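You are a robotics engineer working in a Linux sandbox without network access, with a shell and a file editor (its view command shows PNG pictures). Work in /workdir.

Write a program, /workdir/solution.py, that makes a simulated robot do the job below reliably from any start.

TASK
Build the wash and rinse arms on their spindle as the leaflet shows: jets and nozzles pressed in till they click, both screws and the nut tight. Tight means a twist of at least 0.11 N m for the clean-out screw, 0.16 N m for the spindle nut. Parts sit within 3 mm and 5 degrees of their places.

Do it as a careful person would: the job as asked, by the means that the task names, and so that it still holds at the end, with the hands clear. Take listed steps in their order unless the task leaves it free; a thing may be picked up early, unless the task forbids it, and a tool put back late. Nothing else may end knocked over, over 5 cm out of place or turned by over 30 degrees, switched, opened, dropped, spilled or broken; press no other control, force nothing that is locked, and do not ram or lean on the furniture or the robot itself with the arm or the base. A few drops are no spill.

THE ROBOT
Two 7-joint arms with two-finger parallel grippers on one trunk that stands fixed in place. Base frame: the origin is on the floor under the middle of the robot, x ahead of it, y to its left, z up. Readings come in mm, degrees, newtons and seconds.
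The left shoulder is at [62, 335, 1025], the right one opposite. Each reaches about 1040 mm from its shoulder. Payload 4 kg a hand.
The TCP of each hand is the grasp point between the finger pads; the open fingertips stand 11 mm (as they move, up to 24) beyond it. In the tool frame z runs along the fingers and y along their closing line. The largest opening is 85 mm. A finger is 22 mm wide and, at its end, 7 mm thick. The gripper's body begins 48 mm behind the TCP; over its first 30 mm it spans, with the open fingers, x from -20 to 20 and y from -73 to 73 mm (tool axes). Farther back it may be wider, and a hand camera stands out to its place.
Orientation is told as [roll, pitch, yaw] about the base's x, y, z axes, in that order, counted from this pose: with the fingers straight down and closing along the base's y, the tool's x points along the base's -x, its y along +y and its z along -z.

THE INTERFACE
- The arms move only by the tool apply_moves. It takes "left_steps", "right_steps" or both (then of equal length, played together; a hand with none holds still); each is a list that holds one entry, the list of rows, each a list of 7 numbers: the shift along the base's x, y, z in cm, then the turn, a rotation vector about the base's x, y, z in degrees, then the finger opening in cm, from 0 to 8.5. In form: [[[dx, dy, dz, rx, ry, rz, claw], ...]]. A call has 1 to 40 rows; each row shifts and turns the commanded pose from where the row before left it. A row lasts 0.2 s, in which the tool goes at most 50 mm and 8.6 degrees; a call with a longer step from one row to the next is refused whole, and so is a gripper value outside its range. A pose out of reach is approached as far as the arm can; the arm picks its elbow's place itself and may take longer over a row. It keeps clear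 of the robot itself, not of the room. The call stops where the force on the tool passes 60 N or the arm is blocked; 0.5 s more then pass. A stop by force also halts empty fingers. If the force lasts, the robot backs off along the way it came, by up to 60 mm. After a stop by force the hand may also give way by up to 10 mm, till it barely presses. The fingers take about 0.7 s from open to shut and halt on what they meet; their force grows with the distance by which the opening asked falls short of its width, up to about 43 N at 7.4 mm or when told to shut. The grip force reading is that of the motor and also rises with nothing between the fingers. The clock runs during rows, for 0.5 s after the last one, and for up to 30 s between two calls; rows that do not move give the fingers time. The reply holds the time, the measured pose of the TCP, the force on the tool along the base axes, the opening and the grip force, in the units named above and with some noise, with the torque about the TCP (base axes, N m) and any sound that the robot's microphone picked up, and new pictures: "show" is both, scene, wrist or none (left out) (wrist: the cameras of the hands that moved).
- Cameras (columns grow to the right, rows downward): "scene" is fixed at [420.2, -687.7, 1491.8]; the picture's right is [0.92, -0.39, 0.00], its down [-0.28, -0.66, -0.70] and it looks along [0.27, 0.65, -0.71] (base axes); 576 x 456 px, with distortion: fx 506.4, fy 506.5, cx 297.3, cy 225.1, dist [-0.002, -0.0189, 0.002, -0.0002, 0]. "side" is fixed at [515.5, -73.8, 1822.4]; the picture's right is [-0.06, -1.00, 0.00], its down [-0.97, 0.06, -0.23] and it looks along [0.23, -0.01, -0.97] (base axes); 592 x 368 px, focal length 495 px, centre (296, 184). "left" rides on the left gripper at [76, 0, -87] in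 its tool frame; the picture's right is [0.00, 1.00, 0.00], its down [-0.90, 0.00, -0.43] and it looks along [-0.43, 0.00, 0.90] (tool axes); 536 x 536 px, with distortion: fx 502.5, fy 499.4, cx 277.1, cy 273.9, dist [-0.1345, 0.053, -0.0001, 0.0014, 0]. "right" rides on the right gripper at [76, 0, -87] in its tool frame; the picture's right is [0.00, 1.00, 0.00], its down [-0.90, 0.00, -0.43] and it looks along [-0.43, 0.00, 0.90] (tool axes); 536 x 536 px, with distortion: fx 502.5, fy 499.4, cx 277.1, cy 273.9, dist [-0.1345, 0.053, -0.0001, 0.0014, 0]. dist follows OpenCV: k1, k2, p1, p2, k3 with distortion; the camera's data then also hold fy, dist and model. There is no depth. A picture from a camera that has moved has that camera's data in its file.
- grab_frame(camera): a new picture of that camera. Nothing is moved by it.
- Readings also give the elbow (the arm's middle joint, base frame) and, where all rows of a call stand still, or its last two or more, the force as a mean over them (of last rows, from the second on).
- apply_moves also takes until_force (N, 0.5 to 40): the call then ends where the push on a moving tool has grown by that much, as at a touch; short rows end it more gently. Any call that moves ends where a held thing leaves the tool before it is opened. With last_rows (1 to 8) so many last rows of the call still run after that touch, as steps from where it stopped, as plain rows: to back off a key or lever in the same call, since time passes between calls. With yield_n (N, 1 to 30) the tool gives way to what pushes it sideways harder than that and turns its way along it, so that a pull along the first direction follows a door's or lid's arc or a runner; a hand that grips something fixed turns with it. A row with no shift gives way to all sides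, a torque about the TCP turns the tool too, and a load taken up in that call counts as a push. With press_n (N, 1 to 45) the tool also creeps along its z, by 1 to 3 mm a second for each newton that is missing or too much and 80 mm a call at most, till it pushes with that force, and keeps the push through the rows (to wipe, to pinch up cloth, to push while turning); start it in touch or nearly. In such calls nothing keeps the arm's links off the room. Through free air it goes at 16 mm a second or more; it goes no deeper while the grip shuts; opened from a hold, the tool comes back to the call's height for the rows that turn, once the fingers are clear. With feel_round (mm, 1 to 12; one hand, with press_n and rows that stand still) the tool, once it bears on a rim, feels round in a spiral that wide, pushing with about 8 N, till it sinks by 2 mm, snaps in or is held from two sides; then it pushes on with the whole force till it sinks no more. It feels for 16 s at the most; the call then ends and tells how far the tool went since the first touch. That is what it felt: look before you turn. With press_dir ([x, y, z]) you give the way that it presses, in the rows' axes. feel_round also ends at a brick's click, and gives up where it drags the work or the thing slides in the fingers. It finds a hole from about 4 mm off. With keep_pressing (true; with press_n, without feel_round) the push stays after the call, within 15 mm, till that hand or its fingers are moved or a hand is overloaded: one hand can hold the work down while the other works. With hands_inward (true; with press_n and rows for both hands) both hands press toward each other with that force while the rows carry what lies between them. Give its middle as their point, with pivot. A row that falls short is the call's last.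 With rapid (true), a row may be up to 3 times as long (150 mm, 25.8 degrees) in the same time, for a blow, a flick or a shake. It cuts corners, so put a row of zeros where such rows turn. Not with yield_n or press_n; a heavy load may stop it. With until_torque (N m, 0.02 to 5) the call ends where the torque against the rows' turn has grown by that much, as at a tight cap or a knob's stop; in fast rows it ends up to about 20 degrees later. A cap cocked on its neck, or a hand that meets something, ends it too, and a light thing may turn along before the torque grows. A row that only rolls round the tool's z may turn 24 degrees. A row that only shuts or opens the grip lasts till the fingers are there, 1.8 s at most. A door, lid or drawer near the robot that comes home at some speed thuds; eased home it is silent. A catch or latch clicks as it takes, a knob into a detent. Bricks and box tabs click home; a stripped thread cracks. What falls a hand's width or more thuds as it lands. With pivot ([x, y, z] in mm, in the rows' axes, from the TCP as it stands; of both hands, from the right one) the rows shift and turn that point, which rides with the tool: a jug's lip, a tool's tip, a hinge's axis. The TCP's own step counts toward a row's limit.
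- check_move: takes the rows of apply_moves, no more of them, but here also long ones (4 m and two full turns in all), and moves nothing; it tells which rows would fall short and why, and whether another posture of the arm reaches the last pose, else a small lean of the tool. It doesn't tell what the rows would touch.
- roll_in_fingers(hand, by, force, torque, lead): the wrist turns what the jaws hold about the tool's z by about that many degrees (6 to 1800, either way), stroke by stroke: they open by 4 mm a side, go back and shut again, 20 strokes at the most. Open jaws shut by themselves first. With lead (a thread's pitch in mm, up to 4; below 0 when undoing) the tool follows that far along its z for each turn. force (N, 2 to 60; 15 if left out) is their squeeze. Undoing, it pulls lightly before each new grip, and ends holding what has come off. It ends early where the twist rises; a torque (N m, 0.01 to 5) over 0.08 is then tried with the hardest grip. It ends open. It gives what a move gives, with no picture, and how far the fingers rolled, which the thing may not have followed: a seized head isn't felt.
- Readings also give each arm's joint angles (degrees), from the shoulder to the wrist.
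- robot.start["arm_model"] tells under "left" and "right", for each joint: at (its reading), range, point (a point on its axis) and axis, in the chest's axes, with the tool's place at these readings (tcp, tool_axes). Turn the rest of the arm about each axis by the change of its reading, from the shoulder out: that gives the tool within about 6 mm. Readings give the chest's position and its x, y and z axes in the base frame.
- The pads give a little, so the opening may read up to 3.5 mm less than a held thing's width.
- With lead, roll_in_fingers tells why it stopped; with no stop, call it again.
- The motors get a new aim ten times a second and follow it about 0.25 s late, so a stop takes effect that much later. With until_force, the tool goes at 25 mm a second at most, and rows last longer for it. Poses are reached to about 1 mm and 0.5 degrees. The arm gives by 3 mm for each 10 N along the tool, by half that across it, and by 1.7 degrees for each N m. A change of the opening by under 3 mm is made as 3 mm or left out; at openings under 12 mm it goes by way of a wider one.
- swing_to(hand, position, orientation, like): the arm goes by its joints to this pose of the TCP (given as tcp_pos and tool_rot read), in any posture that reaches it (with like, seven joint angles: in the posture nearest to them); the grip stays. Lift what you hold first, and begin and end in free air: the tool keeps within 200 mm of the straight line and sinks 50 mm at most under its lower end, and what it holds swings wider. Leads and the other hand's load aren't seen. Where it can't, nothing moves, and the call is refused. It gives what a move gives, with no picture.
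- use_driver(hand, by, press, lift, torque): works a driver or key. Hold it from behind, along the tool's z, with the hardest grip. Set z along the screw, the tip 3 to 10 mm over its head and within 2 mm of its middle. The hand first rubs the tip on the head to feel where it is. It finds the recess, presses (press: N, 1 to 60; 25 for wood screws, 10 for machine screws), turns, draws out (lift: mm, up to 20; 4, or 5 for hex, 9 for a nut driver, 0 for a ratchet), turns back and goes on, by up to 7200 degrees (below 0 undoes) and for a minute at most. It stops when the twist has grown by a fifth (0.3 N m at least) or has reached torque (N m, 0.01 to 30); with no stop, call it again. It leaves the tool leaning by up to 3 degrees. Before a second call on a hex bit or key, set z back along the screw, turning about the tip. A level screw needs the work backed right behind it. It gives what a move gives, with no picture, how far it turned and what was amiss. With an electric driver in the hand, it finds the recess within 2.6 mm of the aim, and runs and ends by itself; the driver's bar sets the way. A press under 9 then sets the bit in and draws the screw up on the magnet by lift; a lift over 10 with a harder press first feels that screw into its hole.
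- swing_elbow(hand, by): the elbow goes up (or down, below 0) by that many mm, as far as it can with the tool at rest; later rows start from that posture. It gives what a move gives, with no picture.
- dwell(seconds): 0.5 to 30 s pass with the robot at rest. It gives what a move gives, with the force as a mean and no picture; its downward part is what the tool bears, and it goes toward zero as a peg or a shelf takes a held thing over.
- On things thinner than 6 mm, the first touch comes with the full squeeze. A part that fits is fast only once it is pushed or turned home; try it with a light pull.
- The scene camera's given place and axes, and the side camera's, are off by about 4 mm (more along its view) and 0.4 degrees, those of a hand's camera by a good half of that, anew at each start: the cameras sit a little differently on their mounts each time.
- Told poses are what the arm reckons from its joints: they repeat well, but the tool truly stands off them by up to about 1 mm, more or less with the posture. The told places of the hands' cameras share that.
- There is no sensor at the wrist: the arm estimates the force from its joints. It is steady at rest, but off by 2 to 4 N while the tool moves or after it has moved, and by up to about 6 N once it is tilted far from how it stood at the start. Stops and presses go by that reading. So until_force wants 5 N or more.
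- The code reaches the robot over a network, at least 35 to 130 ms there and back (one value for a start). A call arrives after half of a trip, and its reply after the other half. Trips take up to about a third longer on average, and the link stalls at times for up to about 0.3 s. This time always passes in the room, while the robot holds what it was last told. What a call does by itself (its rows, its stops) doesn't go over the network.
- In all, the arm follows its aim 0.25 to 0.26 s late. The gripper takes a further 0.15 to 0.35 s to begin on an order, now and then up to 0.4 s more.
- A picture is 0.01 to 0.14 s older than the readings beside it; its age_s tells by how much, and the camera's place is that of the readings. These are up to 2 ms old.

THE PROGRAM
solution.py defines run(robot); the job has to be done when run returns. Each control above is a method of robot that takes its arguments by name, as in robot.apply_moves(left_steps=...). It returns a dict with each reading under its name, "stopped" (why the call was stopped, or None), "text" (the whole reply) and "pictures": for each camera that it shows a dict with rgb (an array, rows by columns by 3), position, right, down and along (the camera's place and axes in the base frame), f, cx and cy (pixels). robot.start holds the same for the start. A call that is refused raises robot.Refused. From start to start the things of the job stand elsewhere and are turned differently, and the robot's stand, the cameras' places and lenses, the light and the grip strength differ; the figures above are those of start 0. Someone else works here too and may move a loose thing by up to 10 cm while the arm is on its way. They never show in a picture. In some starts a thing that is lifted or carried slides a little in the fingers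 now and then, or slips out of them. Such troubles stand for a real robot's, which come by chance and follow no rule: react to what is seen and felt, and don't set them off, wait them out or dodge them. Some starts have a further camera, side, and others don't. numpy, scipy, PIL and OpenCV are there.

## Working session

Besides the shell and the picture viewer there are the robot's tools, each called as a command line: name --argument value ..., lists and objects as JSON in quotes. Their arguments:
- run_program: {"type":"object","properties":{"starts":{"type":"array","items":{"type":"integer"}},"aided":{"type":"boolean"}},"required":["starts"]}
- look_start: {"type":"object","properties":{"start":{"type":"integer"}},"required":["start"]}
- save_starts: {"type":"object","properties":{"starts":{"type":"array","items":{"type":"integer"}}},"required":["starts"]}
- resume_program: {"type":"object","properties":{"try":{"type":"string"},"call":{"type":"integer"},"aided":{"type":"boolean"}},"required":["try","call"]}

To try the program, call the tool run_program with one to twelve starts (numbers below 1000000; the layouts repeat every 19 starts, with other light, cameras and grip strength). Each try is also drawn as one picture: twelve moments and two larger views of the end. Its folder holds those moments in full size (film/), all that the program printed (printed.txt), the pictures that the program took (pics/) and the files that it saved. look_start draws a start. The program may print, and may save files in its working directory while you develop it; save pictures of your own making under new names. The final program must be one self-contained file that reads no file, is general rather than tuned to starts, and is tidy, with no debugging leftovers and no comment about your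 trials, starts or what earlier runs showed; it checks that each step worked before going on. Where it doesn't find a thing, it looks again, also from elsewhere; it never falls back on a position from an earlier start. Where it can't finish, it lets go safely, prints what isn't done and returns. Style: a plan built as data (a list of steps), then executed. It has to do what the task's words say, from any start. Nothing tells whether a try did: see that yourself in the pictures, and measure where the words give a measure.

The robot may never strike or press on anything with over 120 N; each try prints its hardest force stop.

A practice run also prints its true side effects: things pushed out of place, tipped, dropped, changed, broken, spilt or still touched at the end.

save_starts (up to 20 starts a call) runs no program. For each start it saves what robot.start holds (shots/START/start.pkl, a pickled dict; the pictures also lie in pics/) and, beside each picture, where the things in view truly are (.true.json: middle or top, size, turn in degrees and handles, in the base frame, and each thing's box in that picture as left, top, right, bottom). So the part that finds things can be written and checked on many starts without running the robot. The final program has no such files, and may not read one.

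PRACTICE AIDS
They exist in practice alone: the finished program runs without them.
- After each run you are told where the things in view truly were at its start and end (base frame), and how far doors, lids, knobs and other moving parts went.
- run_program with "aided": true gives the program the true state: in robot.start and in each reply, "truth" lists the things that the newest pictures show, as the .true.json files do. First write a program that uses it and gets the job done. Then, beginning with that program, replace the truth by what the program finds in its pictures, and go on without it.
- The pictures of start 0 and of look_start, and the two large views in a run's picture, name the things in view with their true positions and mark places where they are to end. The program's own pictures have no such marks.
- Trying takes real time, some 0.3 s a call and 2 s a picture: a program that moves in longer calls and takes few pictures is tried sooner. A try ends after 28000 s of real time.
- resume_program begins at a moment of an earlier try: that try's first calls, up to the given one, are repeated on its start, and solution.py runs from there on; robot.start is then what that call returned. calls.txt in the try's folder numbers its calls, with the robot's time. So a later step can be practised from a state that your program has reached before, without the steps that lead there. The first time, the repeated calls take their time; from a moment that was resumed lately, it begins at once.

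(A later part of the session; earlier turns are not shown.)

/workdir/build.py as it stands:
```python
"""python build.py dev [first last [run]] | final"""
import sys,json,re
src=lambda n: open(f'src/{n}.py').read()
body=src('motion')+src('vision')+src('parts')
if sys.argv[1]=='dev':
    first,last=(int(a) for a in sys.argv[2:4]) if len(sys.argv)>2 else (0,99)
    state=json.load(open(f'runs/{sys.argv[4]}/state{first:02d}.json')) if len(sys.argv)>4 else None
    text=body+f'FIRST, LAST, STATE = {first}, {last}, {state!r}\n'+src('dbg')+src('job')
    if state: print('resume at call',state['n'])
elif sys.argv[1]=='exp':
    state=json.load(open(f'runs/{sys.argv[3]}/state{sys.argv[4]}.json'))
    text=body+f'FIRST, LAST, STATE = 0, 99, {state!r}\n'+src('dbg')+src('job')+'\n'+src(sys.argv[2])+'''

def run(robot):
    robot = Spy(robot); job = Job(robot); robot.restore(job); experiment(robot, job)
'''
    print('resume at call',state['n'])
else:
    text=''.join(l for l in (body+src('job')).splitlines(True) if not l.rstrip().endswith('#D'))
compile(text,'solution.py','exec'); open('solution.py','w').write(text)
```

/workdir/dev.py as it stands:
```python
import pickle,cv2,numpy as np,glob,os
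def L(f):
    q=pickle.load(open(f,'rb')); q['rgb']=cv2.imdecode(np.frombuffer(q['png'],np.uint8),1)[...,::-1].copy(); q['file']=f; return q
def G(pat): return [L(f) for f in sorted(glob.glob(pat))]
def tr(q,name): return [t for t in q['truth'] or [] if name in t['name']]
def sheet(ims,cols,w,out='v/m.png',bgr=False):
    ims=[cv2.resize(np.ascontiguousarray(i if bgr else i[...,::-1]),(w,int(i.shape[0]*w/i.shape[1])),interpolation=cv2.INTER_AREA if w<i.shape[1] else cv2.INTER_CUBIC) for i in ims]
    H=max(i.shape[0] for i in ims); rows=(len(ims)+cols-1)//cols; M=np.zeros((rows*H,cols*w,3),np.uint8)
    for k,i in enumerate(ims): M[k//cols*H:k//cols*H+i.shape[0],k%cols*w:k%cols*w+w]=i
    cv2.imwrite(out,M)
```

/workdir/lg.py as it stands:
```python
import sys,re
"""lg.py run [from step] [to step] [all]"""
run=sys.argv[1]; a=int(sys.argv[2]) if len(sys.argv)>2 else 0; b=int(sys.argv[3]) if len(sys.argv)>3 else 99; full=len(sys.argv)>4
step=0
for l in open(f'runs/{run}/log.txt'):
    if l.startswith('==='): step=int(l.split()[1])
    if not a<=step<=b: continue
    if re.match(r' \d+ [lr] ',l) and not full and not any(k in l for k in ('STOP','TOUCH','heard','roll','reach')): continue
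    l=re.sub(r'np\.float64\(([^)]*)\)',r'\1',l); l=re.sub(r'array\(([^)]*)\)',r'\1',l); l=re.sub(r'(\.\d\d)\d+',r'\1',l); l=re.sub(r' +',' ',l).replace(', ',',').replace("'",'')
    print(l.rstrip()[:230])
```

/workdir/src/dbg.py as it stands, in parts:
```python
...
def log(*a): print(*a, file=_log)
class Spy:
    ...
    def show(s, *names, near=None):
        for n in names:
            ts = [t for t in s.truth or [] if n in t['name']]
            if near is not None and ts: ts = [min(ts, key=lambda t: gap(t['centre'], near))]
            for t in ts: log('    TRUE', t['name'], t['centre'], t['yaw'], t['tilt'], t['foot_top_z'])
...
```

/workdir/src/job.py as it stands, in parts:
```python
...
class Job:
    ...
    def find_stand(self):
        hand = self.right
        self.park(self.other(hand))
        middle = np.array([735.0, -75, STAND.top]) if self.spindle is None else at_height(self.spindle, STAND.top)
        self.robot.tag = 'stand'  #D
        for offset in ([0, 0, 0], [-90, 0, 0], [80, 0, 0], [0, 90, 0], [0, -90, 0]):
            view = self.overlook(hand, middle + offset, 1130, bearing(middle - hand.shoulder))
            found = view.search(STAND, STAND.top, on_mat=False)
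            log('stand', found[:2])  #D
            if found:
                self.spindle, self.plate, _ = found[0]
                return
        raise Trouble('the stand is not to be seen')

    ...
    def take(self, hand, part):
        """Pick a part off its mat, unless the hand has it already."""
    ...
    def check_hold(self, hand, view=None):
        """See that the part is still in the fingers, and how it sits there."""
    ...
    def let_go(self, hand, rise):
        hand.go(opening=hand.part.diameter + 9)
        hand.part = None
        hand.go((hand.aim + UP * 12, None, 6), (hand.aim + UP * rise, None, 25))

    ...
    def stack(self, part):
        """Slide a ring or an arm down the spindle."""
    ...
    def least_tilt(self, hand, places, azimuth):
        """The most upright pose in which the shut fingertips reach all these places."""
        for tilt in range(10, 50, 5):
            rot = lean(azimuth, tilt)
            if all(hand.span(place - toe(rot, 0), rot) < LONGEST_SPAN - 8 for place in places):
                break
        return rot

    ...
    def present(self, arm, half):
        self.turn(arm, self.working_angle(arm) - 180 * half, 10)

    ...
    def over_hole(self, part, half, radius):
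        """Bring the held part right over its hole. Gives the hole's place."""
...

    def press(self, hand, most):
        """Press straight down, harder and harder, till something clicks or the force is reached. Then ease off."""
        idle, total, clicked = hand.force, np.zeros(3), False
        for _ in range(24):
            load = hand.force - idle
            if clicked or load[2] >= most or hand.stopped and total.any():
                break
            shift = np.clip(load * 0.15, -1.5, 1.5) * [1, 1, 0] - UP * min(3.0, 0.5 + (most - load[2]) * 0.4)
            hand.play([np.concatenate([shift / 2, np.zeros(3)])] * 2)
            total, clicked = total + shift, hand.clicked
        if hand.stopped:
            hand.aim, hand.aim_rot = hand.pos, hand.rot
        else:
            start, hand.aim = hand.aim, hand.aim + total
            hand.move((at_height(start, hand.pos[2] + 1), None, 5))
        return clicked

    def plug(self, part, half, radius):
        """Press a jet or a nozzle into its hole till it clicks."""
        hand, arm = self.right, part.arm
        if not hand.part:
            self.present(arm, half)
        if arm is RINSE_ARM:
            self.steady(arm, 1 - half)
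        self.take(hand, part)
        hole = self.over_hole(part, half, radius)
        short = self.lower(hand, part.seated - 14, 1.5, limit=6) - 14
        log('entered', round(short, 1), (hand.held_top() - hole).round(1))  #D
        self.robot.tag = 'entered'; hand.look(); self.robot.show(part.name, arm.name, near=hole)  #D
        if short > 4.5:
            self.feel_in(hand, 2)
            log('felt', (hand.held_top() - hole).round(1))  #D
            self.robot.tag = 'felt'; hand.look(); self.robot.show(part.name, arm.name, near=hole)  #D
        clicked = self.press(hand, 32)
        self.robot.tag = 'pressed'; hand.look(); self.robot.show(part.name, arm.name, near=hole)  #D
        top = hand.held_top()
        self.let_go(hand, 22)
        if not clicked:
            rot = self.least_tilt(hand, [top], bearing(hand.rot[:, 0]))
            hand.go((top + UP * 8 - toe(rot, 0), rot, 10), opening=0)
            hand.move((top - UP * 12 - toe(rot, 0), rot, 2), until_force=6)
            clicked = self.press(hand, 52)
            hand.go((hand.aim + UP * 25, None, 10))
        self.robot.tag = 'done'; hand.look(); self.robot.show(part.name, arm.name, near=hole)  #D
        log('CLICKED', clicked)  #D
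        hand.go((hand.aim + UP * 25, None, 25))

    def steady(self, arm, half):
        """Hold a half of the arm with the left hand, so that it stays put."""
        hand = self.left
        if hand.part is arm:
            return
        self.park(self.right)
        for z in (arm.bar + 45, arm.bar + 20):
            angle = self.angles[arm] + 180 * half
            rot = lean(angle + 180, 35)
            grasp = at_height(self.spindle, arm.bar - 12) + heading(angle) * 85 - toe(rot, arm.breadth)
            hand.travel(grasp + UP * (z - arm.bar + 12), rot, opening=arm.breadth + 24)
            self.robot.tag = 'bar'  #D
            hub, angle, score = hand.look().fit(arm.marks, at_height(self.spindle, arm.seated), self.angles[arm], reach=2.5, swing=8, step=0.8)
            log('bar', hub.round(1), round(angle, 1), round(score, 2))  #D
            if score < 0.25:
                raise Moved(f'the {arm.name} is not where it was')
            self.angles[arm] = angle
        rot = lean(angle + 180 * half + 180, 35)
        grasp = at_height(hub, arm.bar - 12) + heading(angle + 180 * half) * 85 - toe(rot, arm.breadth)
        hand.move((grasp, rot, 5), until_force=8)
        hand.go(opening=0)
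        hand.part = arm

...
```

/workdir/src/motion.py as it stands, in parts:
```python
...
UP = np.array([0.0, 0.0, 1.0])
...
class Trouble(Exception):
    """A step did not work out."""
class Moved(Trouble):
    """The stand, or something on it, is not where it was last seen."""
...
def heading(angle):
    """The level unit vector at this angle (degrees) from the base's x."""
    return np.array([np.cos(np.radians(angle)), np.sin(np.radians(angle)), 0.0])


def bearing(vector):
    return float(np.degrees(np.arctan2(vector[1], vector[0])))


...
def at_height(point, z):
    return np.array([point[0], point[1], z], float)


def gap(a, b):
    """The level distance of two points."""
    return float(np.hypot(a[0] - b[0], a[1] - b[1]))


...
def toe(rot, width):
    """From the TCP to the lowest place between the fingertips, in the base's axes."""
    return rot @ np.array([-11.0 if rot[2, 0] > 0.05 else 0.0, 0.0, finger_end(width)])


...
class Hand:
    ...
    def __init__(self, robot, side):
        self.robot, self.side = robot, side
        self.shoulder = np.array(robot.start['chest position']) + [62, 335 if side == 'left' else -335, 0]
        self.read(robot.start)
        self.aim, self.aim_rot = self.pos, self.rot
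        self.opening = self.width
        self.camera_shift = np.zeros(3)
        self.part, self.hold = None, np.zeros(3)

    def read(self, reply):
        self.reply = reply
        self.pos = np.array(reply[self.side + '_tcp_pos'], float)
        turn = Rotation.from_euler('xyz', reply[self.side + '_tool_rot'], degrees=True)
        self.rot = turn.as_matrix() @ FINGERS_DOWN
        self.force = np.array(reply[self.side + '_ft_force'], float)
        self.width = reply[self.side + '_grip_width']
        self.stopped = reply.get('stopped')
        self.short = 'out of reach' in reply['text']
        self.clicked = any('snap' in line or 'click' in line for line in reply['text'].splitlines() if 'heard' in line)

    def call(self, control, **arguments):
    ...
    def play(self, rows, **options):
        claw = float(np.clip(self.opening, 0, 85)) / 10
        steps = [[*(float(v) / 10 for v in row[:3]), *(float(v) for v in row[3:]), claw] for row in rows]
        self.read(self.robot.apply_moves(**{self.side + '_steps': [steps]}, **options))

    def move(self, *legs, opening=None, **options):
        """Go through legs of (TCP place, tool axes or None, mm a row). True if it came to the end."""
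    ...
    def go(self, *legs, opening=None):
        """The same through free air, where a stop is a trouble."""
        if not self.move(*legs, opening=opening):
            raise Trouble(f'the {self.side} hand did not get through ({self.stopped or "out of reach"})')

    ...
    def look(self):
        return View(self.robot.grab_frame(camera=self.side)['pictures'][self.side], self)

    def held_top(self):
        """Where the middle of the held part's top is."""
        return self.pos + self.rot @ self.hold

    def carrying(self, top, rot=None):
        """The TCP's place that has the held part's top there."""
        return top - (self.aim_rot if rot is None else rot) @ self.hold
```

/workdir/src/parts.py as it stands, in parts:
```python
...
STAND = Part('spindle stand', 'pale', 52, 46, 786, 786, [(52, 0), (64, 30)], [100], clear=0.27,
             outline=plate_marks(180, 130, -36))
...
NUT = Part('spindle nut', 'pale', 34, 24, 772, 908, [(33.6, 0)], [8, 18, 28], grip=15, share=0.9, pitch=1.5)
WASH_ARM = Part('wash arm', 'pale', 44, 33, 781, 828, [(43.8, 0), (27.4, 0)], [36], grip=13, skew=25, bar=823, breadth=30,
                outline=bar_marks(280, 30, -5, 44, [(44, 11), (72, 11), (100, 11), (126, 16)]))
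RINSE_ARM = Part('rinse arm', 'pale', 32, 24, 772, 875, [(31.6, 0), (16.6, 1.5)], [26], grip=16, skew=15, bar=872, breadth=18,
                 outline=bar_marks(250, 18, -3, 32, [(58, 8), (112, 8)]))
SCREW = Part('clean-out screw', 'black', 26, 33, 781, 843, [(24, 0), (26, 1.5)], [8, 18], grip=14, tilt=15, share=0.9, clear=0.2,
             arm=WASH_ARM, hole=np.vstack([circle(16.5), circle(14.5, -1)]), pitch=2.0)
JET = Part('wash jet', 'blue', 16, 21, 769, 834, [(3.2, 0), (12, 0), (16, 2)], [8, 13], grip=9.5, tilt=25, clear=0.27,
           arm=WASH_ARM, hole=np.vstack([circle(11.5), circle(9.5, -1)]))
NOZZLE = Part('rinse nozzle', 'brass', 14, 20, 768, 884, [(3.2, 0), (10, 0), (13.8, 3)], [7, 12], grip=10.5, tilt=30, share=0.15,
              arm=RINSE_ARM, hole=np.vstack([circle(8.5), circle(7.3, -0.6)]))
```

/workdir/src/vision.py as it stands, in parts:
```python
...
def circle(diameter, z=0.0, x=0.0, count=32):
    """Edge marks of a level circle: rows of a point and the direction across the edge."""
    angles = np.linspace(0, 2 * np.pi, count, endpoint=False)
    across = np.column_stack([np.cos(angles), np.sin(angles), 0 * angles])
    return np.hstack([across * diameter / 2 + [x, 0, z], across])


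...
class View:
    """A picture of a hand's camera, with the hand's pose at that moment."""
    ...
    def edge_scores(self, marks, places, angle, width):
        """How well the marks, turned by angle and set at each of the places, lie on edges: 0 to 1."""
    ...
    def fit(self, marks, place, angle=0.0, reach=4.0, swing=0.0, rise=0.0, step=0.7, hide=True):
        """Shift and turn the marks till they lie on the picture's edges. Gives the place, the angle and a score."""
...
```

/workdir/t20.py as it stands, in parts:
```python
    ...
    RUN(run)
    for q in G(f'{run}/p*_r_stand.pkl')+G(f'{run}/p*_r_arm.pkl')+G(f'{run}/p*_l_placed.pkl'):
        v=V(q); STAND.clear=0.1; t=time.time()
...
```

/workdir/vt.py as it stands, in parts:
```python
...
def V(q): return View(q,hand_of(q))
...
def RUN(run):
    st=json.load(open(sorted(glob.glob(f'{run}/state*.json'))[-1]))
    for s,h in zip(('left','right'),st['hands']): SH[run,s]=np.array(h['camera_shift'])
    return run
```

```bash
cd /workdir && python - <<'E'
p='src/motion.py'; s=open(p).read()
s=s.replace("""        self.read(robot.start)
        self.aim,""","""        self.clicked = False
        self.read(robot.start)
        self.aim,""")
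s=s.replace("""        self.clicked = any('snap' in line or 'click' in line for line in reply['text'].splitlines() if 'heard' in line)
""","""        self.listen(reply)

    def listen(self, reply):
        self.clicked |= any('snap' in line or 'click' in line for line in reply['text'].splitlines() if 'heard' in line)
""")
s=s.replace("""        return View(self.robot.grab_frame(camera=self.side)['pictures'][self.side], self)
""","""        reply = self.robot.grab_frame(camera=self.side)
        self.listen(reply)
        return View(reply['pictures'][self.side], self)
""")
open(p,'w').write(s)

p='src/parts.py'; s=open(p).read()
s=s.replace("skew=25, bar=823, breadth=30,","skew=25, bar=823, breadth=30, dip=0.065,")
s=s.replace("skew=15, bar=872, breadth=18,","skew=15, bar=872, breadth=18, dip=0.015,")
s=s.replace("arm=WASH_ARM, hole=np.vstack([circle(16.5)","arm=WASH_ARM, free=7, hole=np.vstack([circle(16.5)")
s=s.replace("arm=WASH_ARM, hole=np.vstack([circle(11.5)","arm=WASH_ARM, free=9, hole=np.vstack([circle(11.5)")
s=s.replace("arm=RINSE_ARM, hole=","arm=RINSE_ARM, free=2, hole=").replace("grip=10.5, tilt=30","grip=10.5, tilt=20")
open(p,'w').write(s)

p='src/job.py'; s=open(p).read()
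a=s.index("    def press(self, hand, most):"); b=s.index("    def steady(self")
s=s[:a]+'''    def enter(self, part, half, radius):
        """Set a part from the mat into its hole, as deep as it goes freely. Gives the place where its top belongs."""
        hand, arm = self.right, part.arm
        if not hand.part:
            self.present(arm, half)
        if arm is RINSE_ARM:
            self.steady(arm, 1 - half)
        self.take(hand, part)
        hole = self.over_hole(part, half, radius)
        hand.clicked = False
        expected = arm.bar + part.height - part.free - arm.dip * radius
        hand.move((hand.aim + UP * (expected - 3 - hand.held_top()[2]), None, 2))
        short = hand.held_top()[2] - expected
        log('entered', round(short, 1), (hand.held_top() - hole).round(1), hand.force)  #D
        self.robot.tag = 'entered'; hand.look(); self.robot.show(part.name, arm.name, near=hole)  #D
        if short > max(part.free / 2, 2.5):
            hand.go((hand.aim + UP * 40, None, 8))
            raise Trouble(f'the {part.name} does not enter its hole')
        return at_height(hole, part.seated) + heading(self.angles[arm] + 180 * half)

    def press(self, hand, spot, most):
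        """Press down in steps, keeping over the spot, till it clicks or the force is reached. Then ease off."""
        start, total = hand.aim, np.zeros(3)
        down = -UP - hand.rot[:, 2] * [0.5, 0.5, 0]     # a leaning hand creeps forward under load
        while not hand.clicked and hand.force[2] < most and total[2] > -40 and hand.held_top()[2] > spot[2] - 16:
            mend = np.clip(hand.force * 0.3 - (hand.held_top() - spot) * 1.5, -2, 2) * [1, 1, 0]
            hand.play([np.concatenate([down * 4 + mend, np.zeros(3)])])
            total = total + down * 4 + mend
            if hand.stopped:
                hand.aim, hand.aim_rot = hand.pos, hand.rot
                return
        log('pressed', hand.clicked, hand.force, (hand.held_top() - spot).round(1))  #D
        hand.aim = start + total
        hand.move((at_height(start, hand.pos[2] + 1), None, 8))

    def plug(self, part, half, radius):
        """Press a jet or a nozzle into its hole till it clicks."""
        hand = self.right
        spot = self.enter(part, half, radius)
        for _ in range(2):
            self.press(hand, spot, 32)
            self.robot.tag = 'pressed'; hand.look(); self.robot.show(part.name, part.arm.name, near=spot)  #D
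            if hand.clicked:
                break
            if hand.held_top()[2] < spot[2] - 15:
                hand.go((hand.aim + UP * 70, None, 10))
                raise Moved(f'the {part.name} met no hole')
            self.check_hold(hand)
            if gap(hand.held_top(), spot) < 1.5:
                break
            hand.move((hand.carrying(at_height(spot, hand.held_top()[2])), None, 1))
        self.let_go(hand, 22)
        if not hand.clicked:
            rot = self.least_tilt(hand, [spot], bearing(hand.rot[:, 0]))
            hand.hold = toe(rot, 0) @ rot
            hand.go((hand.carrying(spot + UP * 14, rot), rot, 10), opening=0)
            hand.move((hand.carrying(spot - UP * (1 + part.arm.dip * radius)), None, 2))
            self.press(hand, spot, 42)
            hand.go((hand.aim + UP * 25, None, 10))
        self.robot.tag = 'done'; hand.look(); self.robot.show(part.name, part.arm.name, near=spot)  #D
        log('CLICKED', hand.clicked)  #D
        hand.go((hand.aim + UP * 25, None, 25))

'''+s[b:]
a=s.index("        hand = self.right\n        if not hand.part:\n            self.present(WASH_ARM, half)"); b=s.index("        top = hand.held_top()\n        hand.go(opening=SCREW.diameter + 12)")
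s=s[:a]+"""        hand = self.right
        hole = self.enter(SCREW, half, 126)
"""+s[b:]
open(p,'w').write(s)
E
python build.py dev 15 24 020_start3
```

```text
resume at call 377
```

resume_program --try "020_start3" --call 377 --aided true

```text
start 3: the program ran to its end; ended at 1260 s after 354 calls; force stops 0; side effects: none; picture: runs/023_start3/film.png
truly, at the start (base frame, mm): spindle stand middle [729.0, -85.0, 820.0], turned -83.0 degrees; thrust washer middle [658.0, 345.0, 752.0], turned -90.0 degrees; bearing bush middle [657.0, 287.0, 765.0], turned -90.0 degrees; wash arm middle [811.0, 232.0, 764.0], turned -90.0 degrees; arm spacer middle [657.0, 233.0, 759.0], turned -90.0 degrees; rinse arm middle [737.0, 233.0, 760.0], turned -90.0 degrees; top washer middle [657.0, 179.0, 752.0], turned -90.0 degrees; clean-out screw middle [790.0, -420.0, 765.0], turned -90.0 degrees; clean-out screw middle [725.0, -420.0, 765.0], turned -90.0 degrees; wash jet middle [790.0, -265.0, 759.0], turned -90.0 degrees; wash jet middle [790.0, -315.0, 759.0], turned -90.0 degrees; wash jet middle [790.0, -365.0, 759.0], turned -90.0 degrees; wash jet middle [725.0, -265.0, 759.0], turned -90.0 degrees; wash jet middle [725.0, -315.0, 759.0], turned -90.0 degrees; wash jet middle [725.0, -365.0, 759.0], turned -90.0 degrees; rinse nozzle middle [660.0, -265.0, 758.0], turned -90.0 degrees
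truly, at the end (base frame, mm): spindle stand middle [729.0, -85.0, 820.0], turned -83.0 degrees; thrust washer middle [729.0, -84.0, 790.0], turned -88.0 degrees; wash arm middle [730.0, -85.0, 811.0], turned 97.0 degrees; arm spacer middle [729.0, -85.0, 840.0], turned -126.0 degrees; rinse arm middle [729.0, -85.0, 863.0], turned 96.0 degrees; top washer middle [729.0, -85.0, 879.0], turned 131.0 degrees; clean-out screw middle [715.0, 40.0, 827.0], turned -176.0 degrees; clean-out screw middle [744.0, -210.0, 827.0], turned 4.0 degrees; wash jet middle [741.0, -185.0, 824.0], turned 4.0 degrees; wash jet middle [735.0, -129.0, 824.0], turned 4.0 degrees; wash jet middle [738.0, -157.0, 824.0], turned 4.0 degrees; wash jet middle [718.0, 14.0, 824.0], turned -173.0 degrees; wash jet middle [725.0, -41.0, 824.0], turned -174.0 degrees; wash jet middle [721.0, -14.0, 824.0], turned -173.0 degrees; rinse nozzle middle [717.0, 27.0, 874.0], turned 81.0 degrees; rinse nozzle middle [742.0, -196.0, 874.0], turned -99.0 degrees
The arms are built.
```

```bash
cd /workdir; python lg.py 023_start3 15 24 | cut -c1-200 | grep -v "^near\|^find\|^held"
```

```text
=== 15 rinse nozzle call 377 t=714.5
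plate [730.5 -83. 786. ] -83.4 0.41
arm rinse arm -62.4 0.45 expected -62.0
 TRUE rinse arm [729.0,-85.0,863.0] -63.0 0 [851.0,875.0]
 TRUE spindle stand [729.0,-85.0,820.0] -83.0 0 [740.0,900.0]
bar [728.7 -83.5 875. ] -62.5 0.36
bar [728.9 -83.8 875. ] -62.5 0.37
 TRUE rinse nozzle [660.0,-315.0,758.0] -90.0 0 [748.0,768.0]
 TRUE rinse nozzle [660.0,-315.0,758.0] -90.0 0 [748.0,768.0]
 TRUE rinse nozzle [660.0,-265.0,758.0] -90.0 0 [748.0,768.0]
hole [729.1 -84.2 875. ] -62.6 0.38 [ 756.2 -135.95 872. ] [ 0.4 -0.3 0. ] 0.44
 TRUE rinse arm [729.0,-85.0,863.0] -63.0 0 [851.0,875.0]
miss [ 0.04 -0.11 23.5 ]
entered 0.5 [ 0.3 -0. 17.6] [-4.5 0.6 6.5]
 TRUE rinse nozzle [660.0,-265.0,758.0] -90.0 0 [748.0,768.0]
 TRUE rinse arm [729.0,-85.0,863.0] -63.0 0 [850.0,876.0]
 413 r 1 [756.2,-136.1,898.3] [-0.2,21.4,-164.1] F[-2.2,2.8,22.6] Tz-0.2 w14.1 t761.8/95 heard: snap
pressed True [-2.2 2.8 22.6] [-0.9 0.3 -2.2]
 TRUE rinse nozzle [660.0,-265.0,758.0] -90.0 0 [748.0,768.0]
 TRUE rinse arm [729.0,-85.0,863.0] -62.0 2 [848.0,879.0]
 TRUE rinse nozzle [660.0,-265.0,758.0] -90.0 0 [748.0,768.0]
 TRUE rinse arm [729.0,-85.0,863.0] -63.0 1 [849.0,878.0]
CLICKED True
=== 16 rinse nozzle call 419 t=766.8
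 TRUE rinse nozzle [660.0,-265.0,758.0] -90.0 0 [748.0,768.0]
 TRUE rinse nozzle [659.0,-265.0,803.0] -90.0 0 [793.0,813.0]
 TRUE rinse nozzle [738.0,-193.0,913.0] -78.0 0 [902.0,923.0]
hole [728.8 -84.6 875. ] -62.3 0.45 [ 781.03 -183.94 872. ] [ 0.2 -0.1 0. ] 0.44
 TRUE rinse arm [729.0,-85.0,863.0] -63.0 0 [850.0,876.0]
miss [-2.90e-01 2.00e-02 2.29e+01]
entered 0.3 [-0.3 0.4 16.6] [-2.8 0.9 2.6]
 TRUE rinse nozzle [781.0,-184.0,879.0] -78.0 1 [869.0,889.0]
 TRUE rinse arm [729.0,-85.0,863.0] -62.0 1 [849.0,877.0]
 440 r 1 [782.5,-183.7,895.1] [-0.5,20.8,-168.1] F[-4.0,5.3,18.6] Tz-0.11 w14.1 t789.5/210 heard: snap
pressed True [-4. 5.3 18.6] [-0.7 1. -5.7]
 TRUE rinse nozzle [781.0,-184.0,870.0] -78.0 2 [860.0,881.0]
 TRUE rinse arm [729.0,-85.0,863.0] -62.0 2 [847.0,880.0]
 TRUE rinse nozzle [781.0,-185.0,873.0] -78.0 1 [863.0,883.0]
 TRUE rinse arm [729.0,-85.0,863.0] -63.0 1 [849.0,877.0]
CLICKED True
=== 17 let go of the rinse arm call 446 t=794.0
=== 18 rinse nozzle call 450 t=801.9
plate [730.2 -83. 786. ] -83.5 0.38
arm rinse arm -94.4 0.42 expected -94.4
 TRUE rinse arm [729.0,-85.0,863.0] -94.0 2 [847.0,880.0]
 TRUE spindle stand [729.0,-85.0,820.0] -83.0 0 [740.0,900.0]
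plate [730.1 -83. 786. ] -83.6 0.4
arm rinse arm -241.9 0.41 expected -242.0
 TRUE rinse arm [729.0,-85.0,864.0] 118.0 2 [846.0,881.0]
 TRUE spindle stand [729.0,-85.0,820.0] -83.0 0 [740.0,900.0]
bar [728.1 -83.8 875. ] -242.5 0.32
bar [728.1 -83.1 875. ] -242.5 0.32
 TRUE rinse nozzle [660.0,-315.0,758.0] -90.0 0 [748.0,768.0]
 TRUE rinse nozzle [660.0,-315.0,758.0] -90.0 0 [748.0,768.0]
 TRUE rinse nozzle [677.0,15.0,870.0] 102.0 2 [860.0,880.0]
hole [728.6 -83.4 875. ] -242.5 0.35 [ 755.99 -135.28 872. ] [ 0.6 -0.4 0. ] 0.44
 TRUE rinse arm [729.0,-85.0,864.0] 117.0 2 [846.0,881.0]
miss [ 0.36 -0.45 22.9 ]
entered 1.6 [ 0.7 -0.1 18.7] [-5. 0.2 5.8]
 TRUE rinse nozzle [677.0,14.0,872.0] 103.0 1 [862.0,883.0]
 TRUE rinse arm [729.0,-85.0,863.0] 118.0 1 [849.0,877.0]
pressed False [ 1.7 1.8 32. ] [ 0.1 0.4 -4.2]
 TRUE rinse nozzle [678.0,14.0,876.0] 102.0 1 [865.0,886.0]
 TRUE rinse arm [729.0,-85.0,863.0] 117.0 1 [849.0,877.0]
 TRUE rinse nozzle [678.0,14.0,876.0] 102.0 1 [865.0,886.0]
 510 r 1 [760.5,-135.9,908.1] [0.5,11.7,-164.2] F[-1.4,-4.3,26.7] Tz-0.03 w0.0 t883.8/458 heard: snap
pressed True [-1.4 -4.3 26.7] [-1.5 -1.5 -1.9]
 TRUE rinse nozzle [677.0,15.0,874.0] 102.0 1 [864.0,884.0]
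 TRUE rinse arm [729.0,-85.0,863.0] 118.0 0 [851.0,875.0]
CLICKED True
=== 19 rinse nozzle call 514 t=887.1
 TRUE rinse nozzle [660.0,-315.0,758.0] -90.0 0 [748.0,768.0]
 TRUE rinse nozzle [660.0,-315.0,804.0] -90.0 0 [794.0,814.0]
 TRUE rinse nozzle [740.0,-193.0,913.0] -78.0 0 [903.0,923.0]
hole [728.1 -84. 875. ] -242.2 0.43 [ 780.64 -183.21 872. ] [ 0.3 -0.1 0. ] 0.43
 TRUE rinse arm [729.0,-85.0,863.0] 117.0 1 [849.0,877.0]
miss [ 0.06 -0.18 23.6 ]
entered 1.1 [ 1.2 -0.1 17.4] [-2.3 -0.2 6. ]
 TRUE rinse nozzle [782.0,-184.0,880.0] -78.0 6 [869.0,891.0]
 TRUE rinse arm [729.0,-85.0,863.0] 118.0 0 [851.0,875.0]
 537 r 1 [780.3,-183.8,894.6] [-0.1,21.7,-168.0] F[-1.5,1.7,22.8] Tz-0.13 w14.1 t911.4/564 heard: snap
pressed True [-1.5 1.7 22.8] [-0.8 0.7 -6.2]
 TRUE rinse nozzle [677.0,14.0,878.0] 102.0 2 [868.0,889.0]
 TRUE rinse arm [729.0,-85.0,863.0] 118.0 2 [847.0,880.0]
 TRUE rinse nozzle [780.0,-184.0,875.0] -78.0 2 [865.0,886.0]
 TRUE rinse arm [729.0,-84.0,863.0] 117.0 1 [850.0,876.0]
CLICKED True
=== 20 let go of the rinse arm call 543 t=916.6
=== 21 swing the rinse arm clear of the mat call 547 t=924.6
plate [730.2 -82.7 786. ] -83.4 0.44
arm rinse arm -156.2 0.35 expected -159.4
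 TRUE rinse arm [729.0,-85.0,863.0] -156.0 0 [851.0,875.0]
 TRUE spindle stand [729.0,-85.0,820.0] -83.0 0 [740.0,900.0]
=== 22 top washer call 553 t=941.2
 TRUE top washer [657.0,179.0,752.0] -90.0 0 [748.0,756.0]
 TRUE top washer [657.0,179.0,797.0] -90.0 0 [793.0,802.0]
 TRUE top washer [729.0,-85.0,916.0] -122.0 1 [912.0,920.0]
spindle [728.2 -83.2 786. ] -84.2 0.48 [728.32 -84.36 900. ] 0.56
lowered 0.0
 TRUE top washer [729.0,-85.0,879.0] -122.0 0 [875.0,883.0]
 TRUE spindle stand [729.0,-85.0,820.0] -83.0 0 [740.0,900.0]
=== 23 spindle nut call 571 t=963.2
spindle [728. -83.9 786. ] -83.7 0.38 [728.38 -84.58 900. ] 0.48
 585 l 10 {until_force: 6} [723.4,-82.0,926.9] [0.1,35.2,147.7] F[0.4,1.3,0.7] Tz-0.05 w34.0 t982.8/675 TOUCH
 586 l 5 {until_force: 6} [723.4,-81.9,926.8] [0.1,35.5,147.7] F[0.6,1.3,1.1] Tz-0.07 w34.0 t984.4/681 TOUCH
nut entered 9.0
stroke 50.1 50 lag -0.2 [728.8 -84.8 916.7] [728.9 -83.8 913.4] 0.54
stroke 100.3 150 lag -0.2 [728.8 -84.8 916.3] [728.8 -84. 912.4] 0.59
stroke 100.3 251 lag -0.2 [728.8 -84.8 915.9] [728.7 -84.7 914.8] 0.5
stroke 100.1 351 lag -0.0 [728.8 -84.8 915.5] [728.7 -84.4 914.2] 0.53
stroke 100.0 451 lag -0.0 [728.8 -84.8 915.1] [728.8 -84.5 913.6] 0.5
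stroke 100.3 551 lag -0.2 [728.8 -84.8 914.7] [729.5 -84.7 913.6] 0.51
stroke 100.2 651 lag -0.1 [728.8 -84.8 914.2] [728.8 -83.8 910.9] 0.56
stroke 100.4 752 lag -0.4 [728.8 -84.8 913.8] [729. -84.2 912. ] 0.54
stroke 100.3 852 lag -0.2 [728.8 -84.8 913.4] [728.9 -84.9 910.4] 0.56
stroke 100.2 952 lag -0.0 [728.8 -84.8 913. ] [728.7 -83.9 909.4] 0.54
stroke 100.2 1052 lag -0.1 [728.8 -84.8 912.6] [728.9 -84.7 909.1] 0.54
stroke 100.2 1152 lag -0.2 [728.8 -84.8 912.2] [728.9 -84.1 909.2] 0.55
stroke 100.0 1252 lag 0.1 [728.8 -84.8 911.7] [728.7 -83.9 908.1] 0.57
stroke 100.2 1353 lag -0.2 [728.8 -84.8 911.3] [729. -84.3 909.7] 0.55
stroke 99.9 1453 lag 0.1 [728.8 -84.8 910.9] [729.2 -84.4 907.2] 0.58
stroke 100.2 1553 lag -0.1 [728.8 -84.8 910.5] [729. -84.9 907.4] 0.54
stroke 100.3 1653 lag -0.2 [728.8 -84.8 910.1] [728.9 -84.7 906.6] 0.55
stroke 99.8 1753 lag 0.2 [728.8 -84.8 909.7] [728.9 -83.7 906.4] 0.56
stroke 100.2 1853 lag -0.1 [728.8 -84.8 909.2] [729.3 -84.7 907.6] 0.5
stroke 100.2 1953 lag -0.2 [728.8 -84.8 908.8] [728.6 -84. 904.8] 0.6
stroke 100.2 2054 lag -0.3 [728.8 -84.8 908.4] [728.9 -83.8 905.2] 0.55
stroke 99.7 2153 lag 0.2 [728.8 -84.8 908. ] [729.1 -84.9 905.8] 0.54
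 697 l 13 {until_torque: 0.6} [723.3,-84.5,918.2] [0.2,35.1,175.2] F[1.2,-1.3,-2.3] Tz-0.18 w33.6 t1195.1/1109 STOP e grew by the amount asked; the commanded pose is
stroke 22.6 2176 lag 77.4 [728.8 -84.8 907.9] [728.5 -84.6 904.5] 0.54
 702 l 13 {until_torque: 0.6} [723.8,-84.6,917.1] [0.4,35.0,174.5] F[2.6,-3.5,-0.2] Tz-0.04 w33.6 t1203.0/1123 STOP e grew by the amount asked; the commanded pose is
stroke 23.5 2199 lag 76.7 [728.8 -84.8 907.8] [728.9 -84.9 903.7] 0.55
=== 24 line up the arms call 706 t=1208.4
plate [730.4 -83. 786. ] -83.3 0.41
arm wash arm 203.0 0.26 expected 203.4
 TRUE wash arm [729.0,-84.0,811.0] 23.0 0 [795.0,828.0]
 TRUE spindle stand [729.0,-85.0,820.0] -83.0 0 [740.0,900.0]
plate [730.4 -82.7 786. ] -83.4 0.41
arm rinse arm -156.2 0.29 expected -156.2
 TRUE rinse arm [729.0,-85.0,863.0] -156.0 0 [851.0,875.0]
 TRUE spindle stand [729.0,-85.0,820.0] -83.0 0 [740.0,900.0]
plate [730.3 -82.6 786. ] -83.3 0.37
arm rinse arm -228.0 0.31 expected -228.2
 TRUE rinse arm [729.0,-84.0,863.0] 132.0 0 [851.0,875.0]
 TRUE spindle stand [729.0,-85.0,820.0] -83.0 0 [740.0,900.0]
plate [730.4 -83.1 786. ] -83.3 0.38
arm wash arm 276.7 0.28 expected 276.6
 TRUE wash arm [730.0,-85.0,811.0] 97.0 0 [795.0,828.0]
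 TRUE spindle stand [729.0,-85.0,820.0] -83.0 0 [740.0,900.0]
plate [730.5 -83. 786. ] -83.2 0.37
arm rinse arm -227.2 0.3 expected -228.0
 TRUE rinse arm [729.0,-85.0,863.0] 133.0 0 [851.0,875.0]
 TRUE spindle stand [729.0,-85.0,820.0] -83.0 0 [740.0,900.0]
plate [730.3 -82.7 786. ] -83.3 0.4
arm rinse arm -263.4 0.3 expected -263.2
 TRUE rinse arm [729.0,-85.0,863.0] 96.0 0 [851.0,875.0]
 TRUE spindle stand [729.0,-85.0,820.0] -83.0 0 [740.0,900.0]
```

```bash
cd /workdir; ls runs | tail -4; ls runs/023_start3/film; cat runs/023_start3/printed.txt | tail -5; python lg.py 023_start3 18 18 all | sed -n '/^entered/,$p' | grep -v TRUE | cut -c1-170
```

```text
020_start3
021_start3
022_start3
023_start3
00_714s.png
01_752s.png
02_792s.png
03_834s.png
04_879s.png
05_928s.png
06_978s.png
07_1030s.png
08_1085s.png
09_1145s.png
10_1206s.png
11_1260s.png
The arms are built.
entered 1.6 [ 0.7 -0.1 18.7] [-5. 0.2 5.8]
 489 r 1 [756.4,-135.9,906.1] [0.0,20.8,-164.4] F[2.7,3.0,8.5] Tz-0.19 w14.1 t865.6/386
 490 r 1 [757.0,-135.9,905.3] [0.0,20.7,-164.3] F[-0.7,2.3,14.0] Tz-0.17 w14.1 t866.3/390
 491 r 1 [757.1,-135.8,904.8] [0.1,20.9,-164.3] F[-2.4,0.6,17.9] Tz-0.19 w14.1 t867.1/392
 492 r 1 [756.7,-135.8,903.7] [0.1,21.2,-164.4] F[-0.3,0.1,20.6] Tz-0.23 w14.1 t867.9/395
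 493 r 1 [756.5,-135.9,902.8] [0.1,21.3,-164.3] F[0.2,0.8,23.0] Tz-0.26 w14.1 t868.6/398
 494 r 1 [757.5,-135.2,900.5] [0.1,21.5,-164.4] F[-0.3,0.4,25.7] Tz-0.18 w14.1 t869.4/400
 495 r 1 [756.8,-135.6,896.8] [-0.2,21.9,-164.5] F[2.7,1.7,23.7] Tz-0.2 w14.1 t870.2/403
 496 r 1 [757.0,-135.5,896.6] [-0.2,21.8,-164.4] F[-0.5,0.7,28.3] Tz-0.14 w14.1 t871.0/405
 497 r 1 [756.8,-135.7,896.4] [-0.4,22.2,-164.6] F[1.7,1.8,32.0] Tz-0.21 w14.1 t871.7/408
pressed False [ 1.7 1.8 32. ] [ 0.1 0.4 -4.2]
 498 r 4 [757.5,-135.2,897.4] [0.0,20.4,-164.3] F[-2.5,1.5,6.7] Tz-0.29 w14.1 t873.1/414
held rinse nozzle shift [-0.1 0.28 0. ] 0.59 [ 756.6 -135.3 880.8]
 501 r 1 [757.6,-134.7,898.6] [0.1,20.6,-164.2] F[0.6,0.6,1.9] Tz-0.19 w23.2 t874.9/423
 502 r 3 [757.2,-135.5,914.2] [0.1,19.8,-164.2] F[-2.1,-0.1,-1.8] Tz0.05 w23.2 t876.0/427
 503 r 2 [762.9,-133.7,923.8] [-0.1,10.3,-163.8] F[-2.1,0.3,0.7] Tz0.02 w0.0 t877.0/430
 504 r 8 [763.3,-134.9,914.0] [0.1,10.7,-163.9] F[-1.5,0.5,6.5] Tz0.06 w0.0 t879.2/437
 505 r 1 [763.1,-135.3,913.6] [0.2,11.0,-164.0] F[-0.5,-0.1,10.0] Tz0.0 w0.0 t880.0/441
 506 r 1 [762.9,-135.5,913.4] [0.3,11.3,-164.1] F[-0.1,-1.5,14.6] Tz-0.02 w0.0 t880.7/445
 507 r 1 [762.0,-135.2,912.8] [0.5,11.5,-164.1] F[1.1,-2.6,19.1] Tz0.01 w0.0 t881.5/449
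 508 r 1 [762.7,-134.8,912.3] [0.5,11.6,-164.1] F[0.0,-3.2,23.0] Tz0.01 w0.0 t882.3/452
 509 r 1 [762.2,-134.8,911.8] [0.5,11.9,-164.2] F[1.9,-2.3,26.6] Tz-0.05 w0.0 t883.0/455
 510 r 1 [760.5,-135.9,908.1] [0.5,11.7,-164.2] F[-1.4,-4.3,26.7] Tz-0.03 w0.0 t883.8/458 heard: snap
pressed True [-1.4 -4.3 26.7] [-1.5 -1.5 -1.9]
 511 r 3 [762.0,-135.7,908.9] [0.1,10.4,-163.9] F[-3.9,-1.1,8.1] Tz-0.23 w0.0 t885.0/464
 512 r 3 [762.8,-133.9,928.0] [0.0,10.4,-163.8] F[-0.2,0.3,-2.4] Tz-0.09 w0.0 t886.1/469
CLICKED True
 514 r 1 [762.8,-134.3,952.7] [0.0,10.4,-163.8] F[-1.1,1.6,0.2] Tz0.09 w0.0 t887.1/474
```

View /workdir/runs/023_start3/film.png

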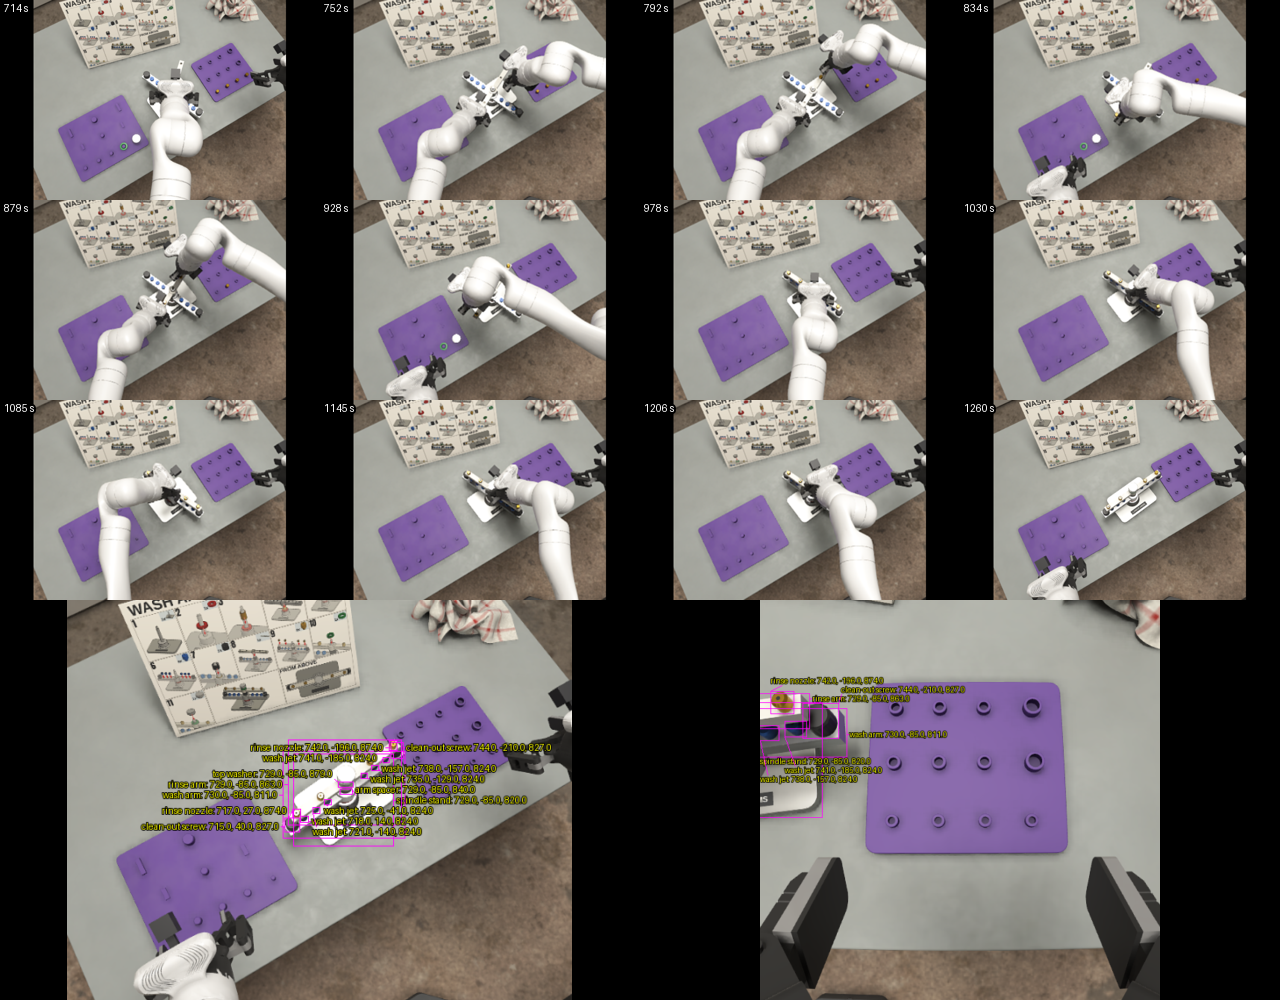

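```bash
cd /workdir && cat > t21.py <<'E'
from vt import *
for run in ('runs/023_start3',):
    RUN(run)
    for q in G(f'{run}/p*_r_arm.pkl'):
        v=V(q); T=tr(q,'stand')[0]
        place,plate,ps=v.fit(STAND.marks,at_height(T['centre'],786),T['yaw'],reach=4,swing=3,step=1.0)
        out=[]
        for arm in (WASH_ARM,RINSE_ARM):
            t=tr(q,arm.name)[0]['yaw']
            offs=np.stack(np.meshgrid([-2,-1,0,1,2.],[-2,-1,0,1,2.],[0.]),-1).reshape(-1,3)
            A=np.arange(-90,90,0.5)
            S=np.array([v.edge_scores(arm.outline,at_height(place,arm.seated)+offs,t+a,1.2).max() for a in A])
            far=np.abs(A)>5
            out.append(f'{arm.name} {t}: true {S[~far].max():.2f}@{A[~far][S[~far].argmax()]} false {S[far].max():.2f}@{A[far][S[far].argmax()]} med {np.median(S):.2f}')
        print(q['file'][-14:],round(ps,2),*out,sep=' | ')
E
python t21.py; python - <<'E'
import pickle,glob
for f in sorted(glob.glob('/workdir/runs/018_start3/p1[0-4]*.pkl')):
    pass
E
grep -rh "twist at the wrist" runs/00*/printed.txt runs/01[0-2]*/printed.txt runs/00*/log.txt runs/01[0-2]*/log.txt 2>/dev/null | head -3 | cut -c1-600
```

```text
p384_r_arm.pkl | 0.41 | wash arm 23.0: true 0.48@0.0 false 0.26@5.5 med 0.11 | rinse arm -63.0: true 0.61@0.5 false 0.35@86.0 med 0.13
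p456_r_arm.pkl | 0.38 | wash arm 23.0: true 0.47@0.0 false 0.26@-5.5 med 0.11 | rinse arm -94.0: true 0.54@-0.5 false 0.35@-62.5 med 0.13
p463_r_arm.pkl | 0.4 | wash arm 23.0: true 0.47@0.0 false 0.26@5.5 med 0.11 | rinse arm 118.0: true 0.56@0.0 false 0.35@85.0 med 0.13
p553_r_arm.pkl | 0.44 | wash arm 23.0: true 0.39@0.0 false 0.21@5.5 med 0.09 | rinse arm -156.0: true 0.49@-0.5 false 0.34@-5.5 med 0.11
p708_r_arm.pkl | 0.41 | wash arm 23.0: true 0.38@0.0 false 0.21@5.5 med 0.09 | rinse arm -156.0: true 0.48@0.0 false 0.34@-5.5 med 0.10
p710_r_arm.pkl | 0.41 | wash arm 23.0: true 0.38@0.0 false 0.22@5.5 med 0.09 | rinse arm -156.0: true 0.49@-0.5 false 0.34@-5.5 med 0.11
p716_r_arm.pkl | 0.37 | wash arm 23.0: true 0.48@0.0 false 0.26@-71.0 med 0.11 | rinse arm 132.0: true 0.54@0.0 false 0.34@71.0 med 0.13
p722_r_arm.pkl | 0.38 | wash arm 97.0: true 0.41@0.0 false 0.27@36.0 med 0.12 | rinse arm 133.0: true 0.56@-0.5 false 0.27@-5.5 med 0.13
p724_r_arm.pkl | 0.37 | wash arm 97.0: true 0.40@0.0 false 0.27@35.5 med 0.11 | rinse arm 133.0: true 0.52@0.0 false 0.26@-36.0 med 0.13
p730_r_arm.pkl | 0.4 | wash arm 97.0: true 0.38@0.0 false 0.28@5.5 med 0.10 | rinse arm 96.0: true 0.54@0.5 false 0.31@5.5 med 0.12
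114 r roll_in_fingers{'by': 720, 'force': 15, 'torque': 0.16, 'lead': 1.5} -> [599.8, -114.6, 848.0] [-0.4, -0.1, 81.7] F [-0.2, -1.3, 0.0] T [0.33, -0.1, 0.01] w 38.5 0.1 t 254.0 fingers rolled: 332.0|strokes: 4|stopped: the twist at the wrist rose to the torque asked for the twist at the wrist rose to the torque asked for
116 r roll_in_fingers{'by': 720, 'force': 15, 'torque': 0.16, 'lead': 1.5} -> [599.0, -112.9, 848.4] [-0.4, -0.1, 74.4] F [-0.3, 0.1, 0.4] T [-0.03, 0.02, -0.03] w 38.5 0.1 t 266.4 fingers rolled: 2.0|strokes: 2|stopped: the twist at the wrist rose to the torque asked for the twist at the wrist rose to the torque asked for
118 r roll_in_fingers{'by': 720, 'force': 15, 'torque': 0.16, 'lead': 1.5} -> [598.5, -111.5, 848.7] [-0.3, -0.2, 71.8] F [0.5, -1.0, 0.3] T [0.09, 0.08, -0.16] w 38.5 0.1 t 278.5 fingers rolled: 2.0|strokes: 2|stopped: the twist at the wrist rose to the torque asked for the twist at the wrist rose to the torque asked for
```

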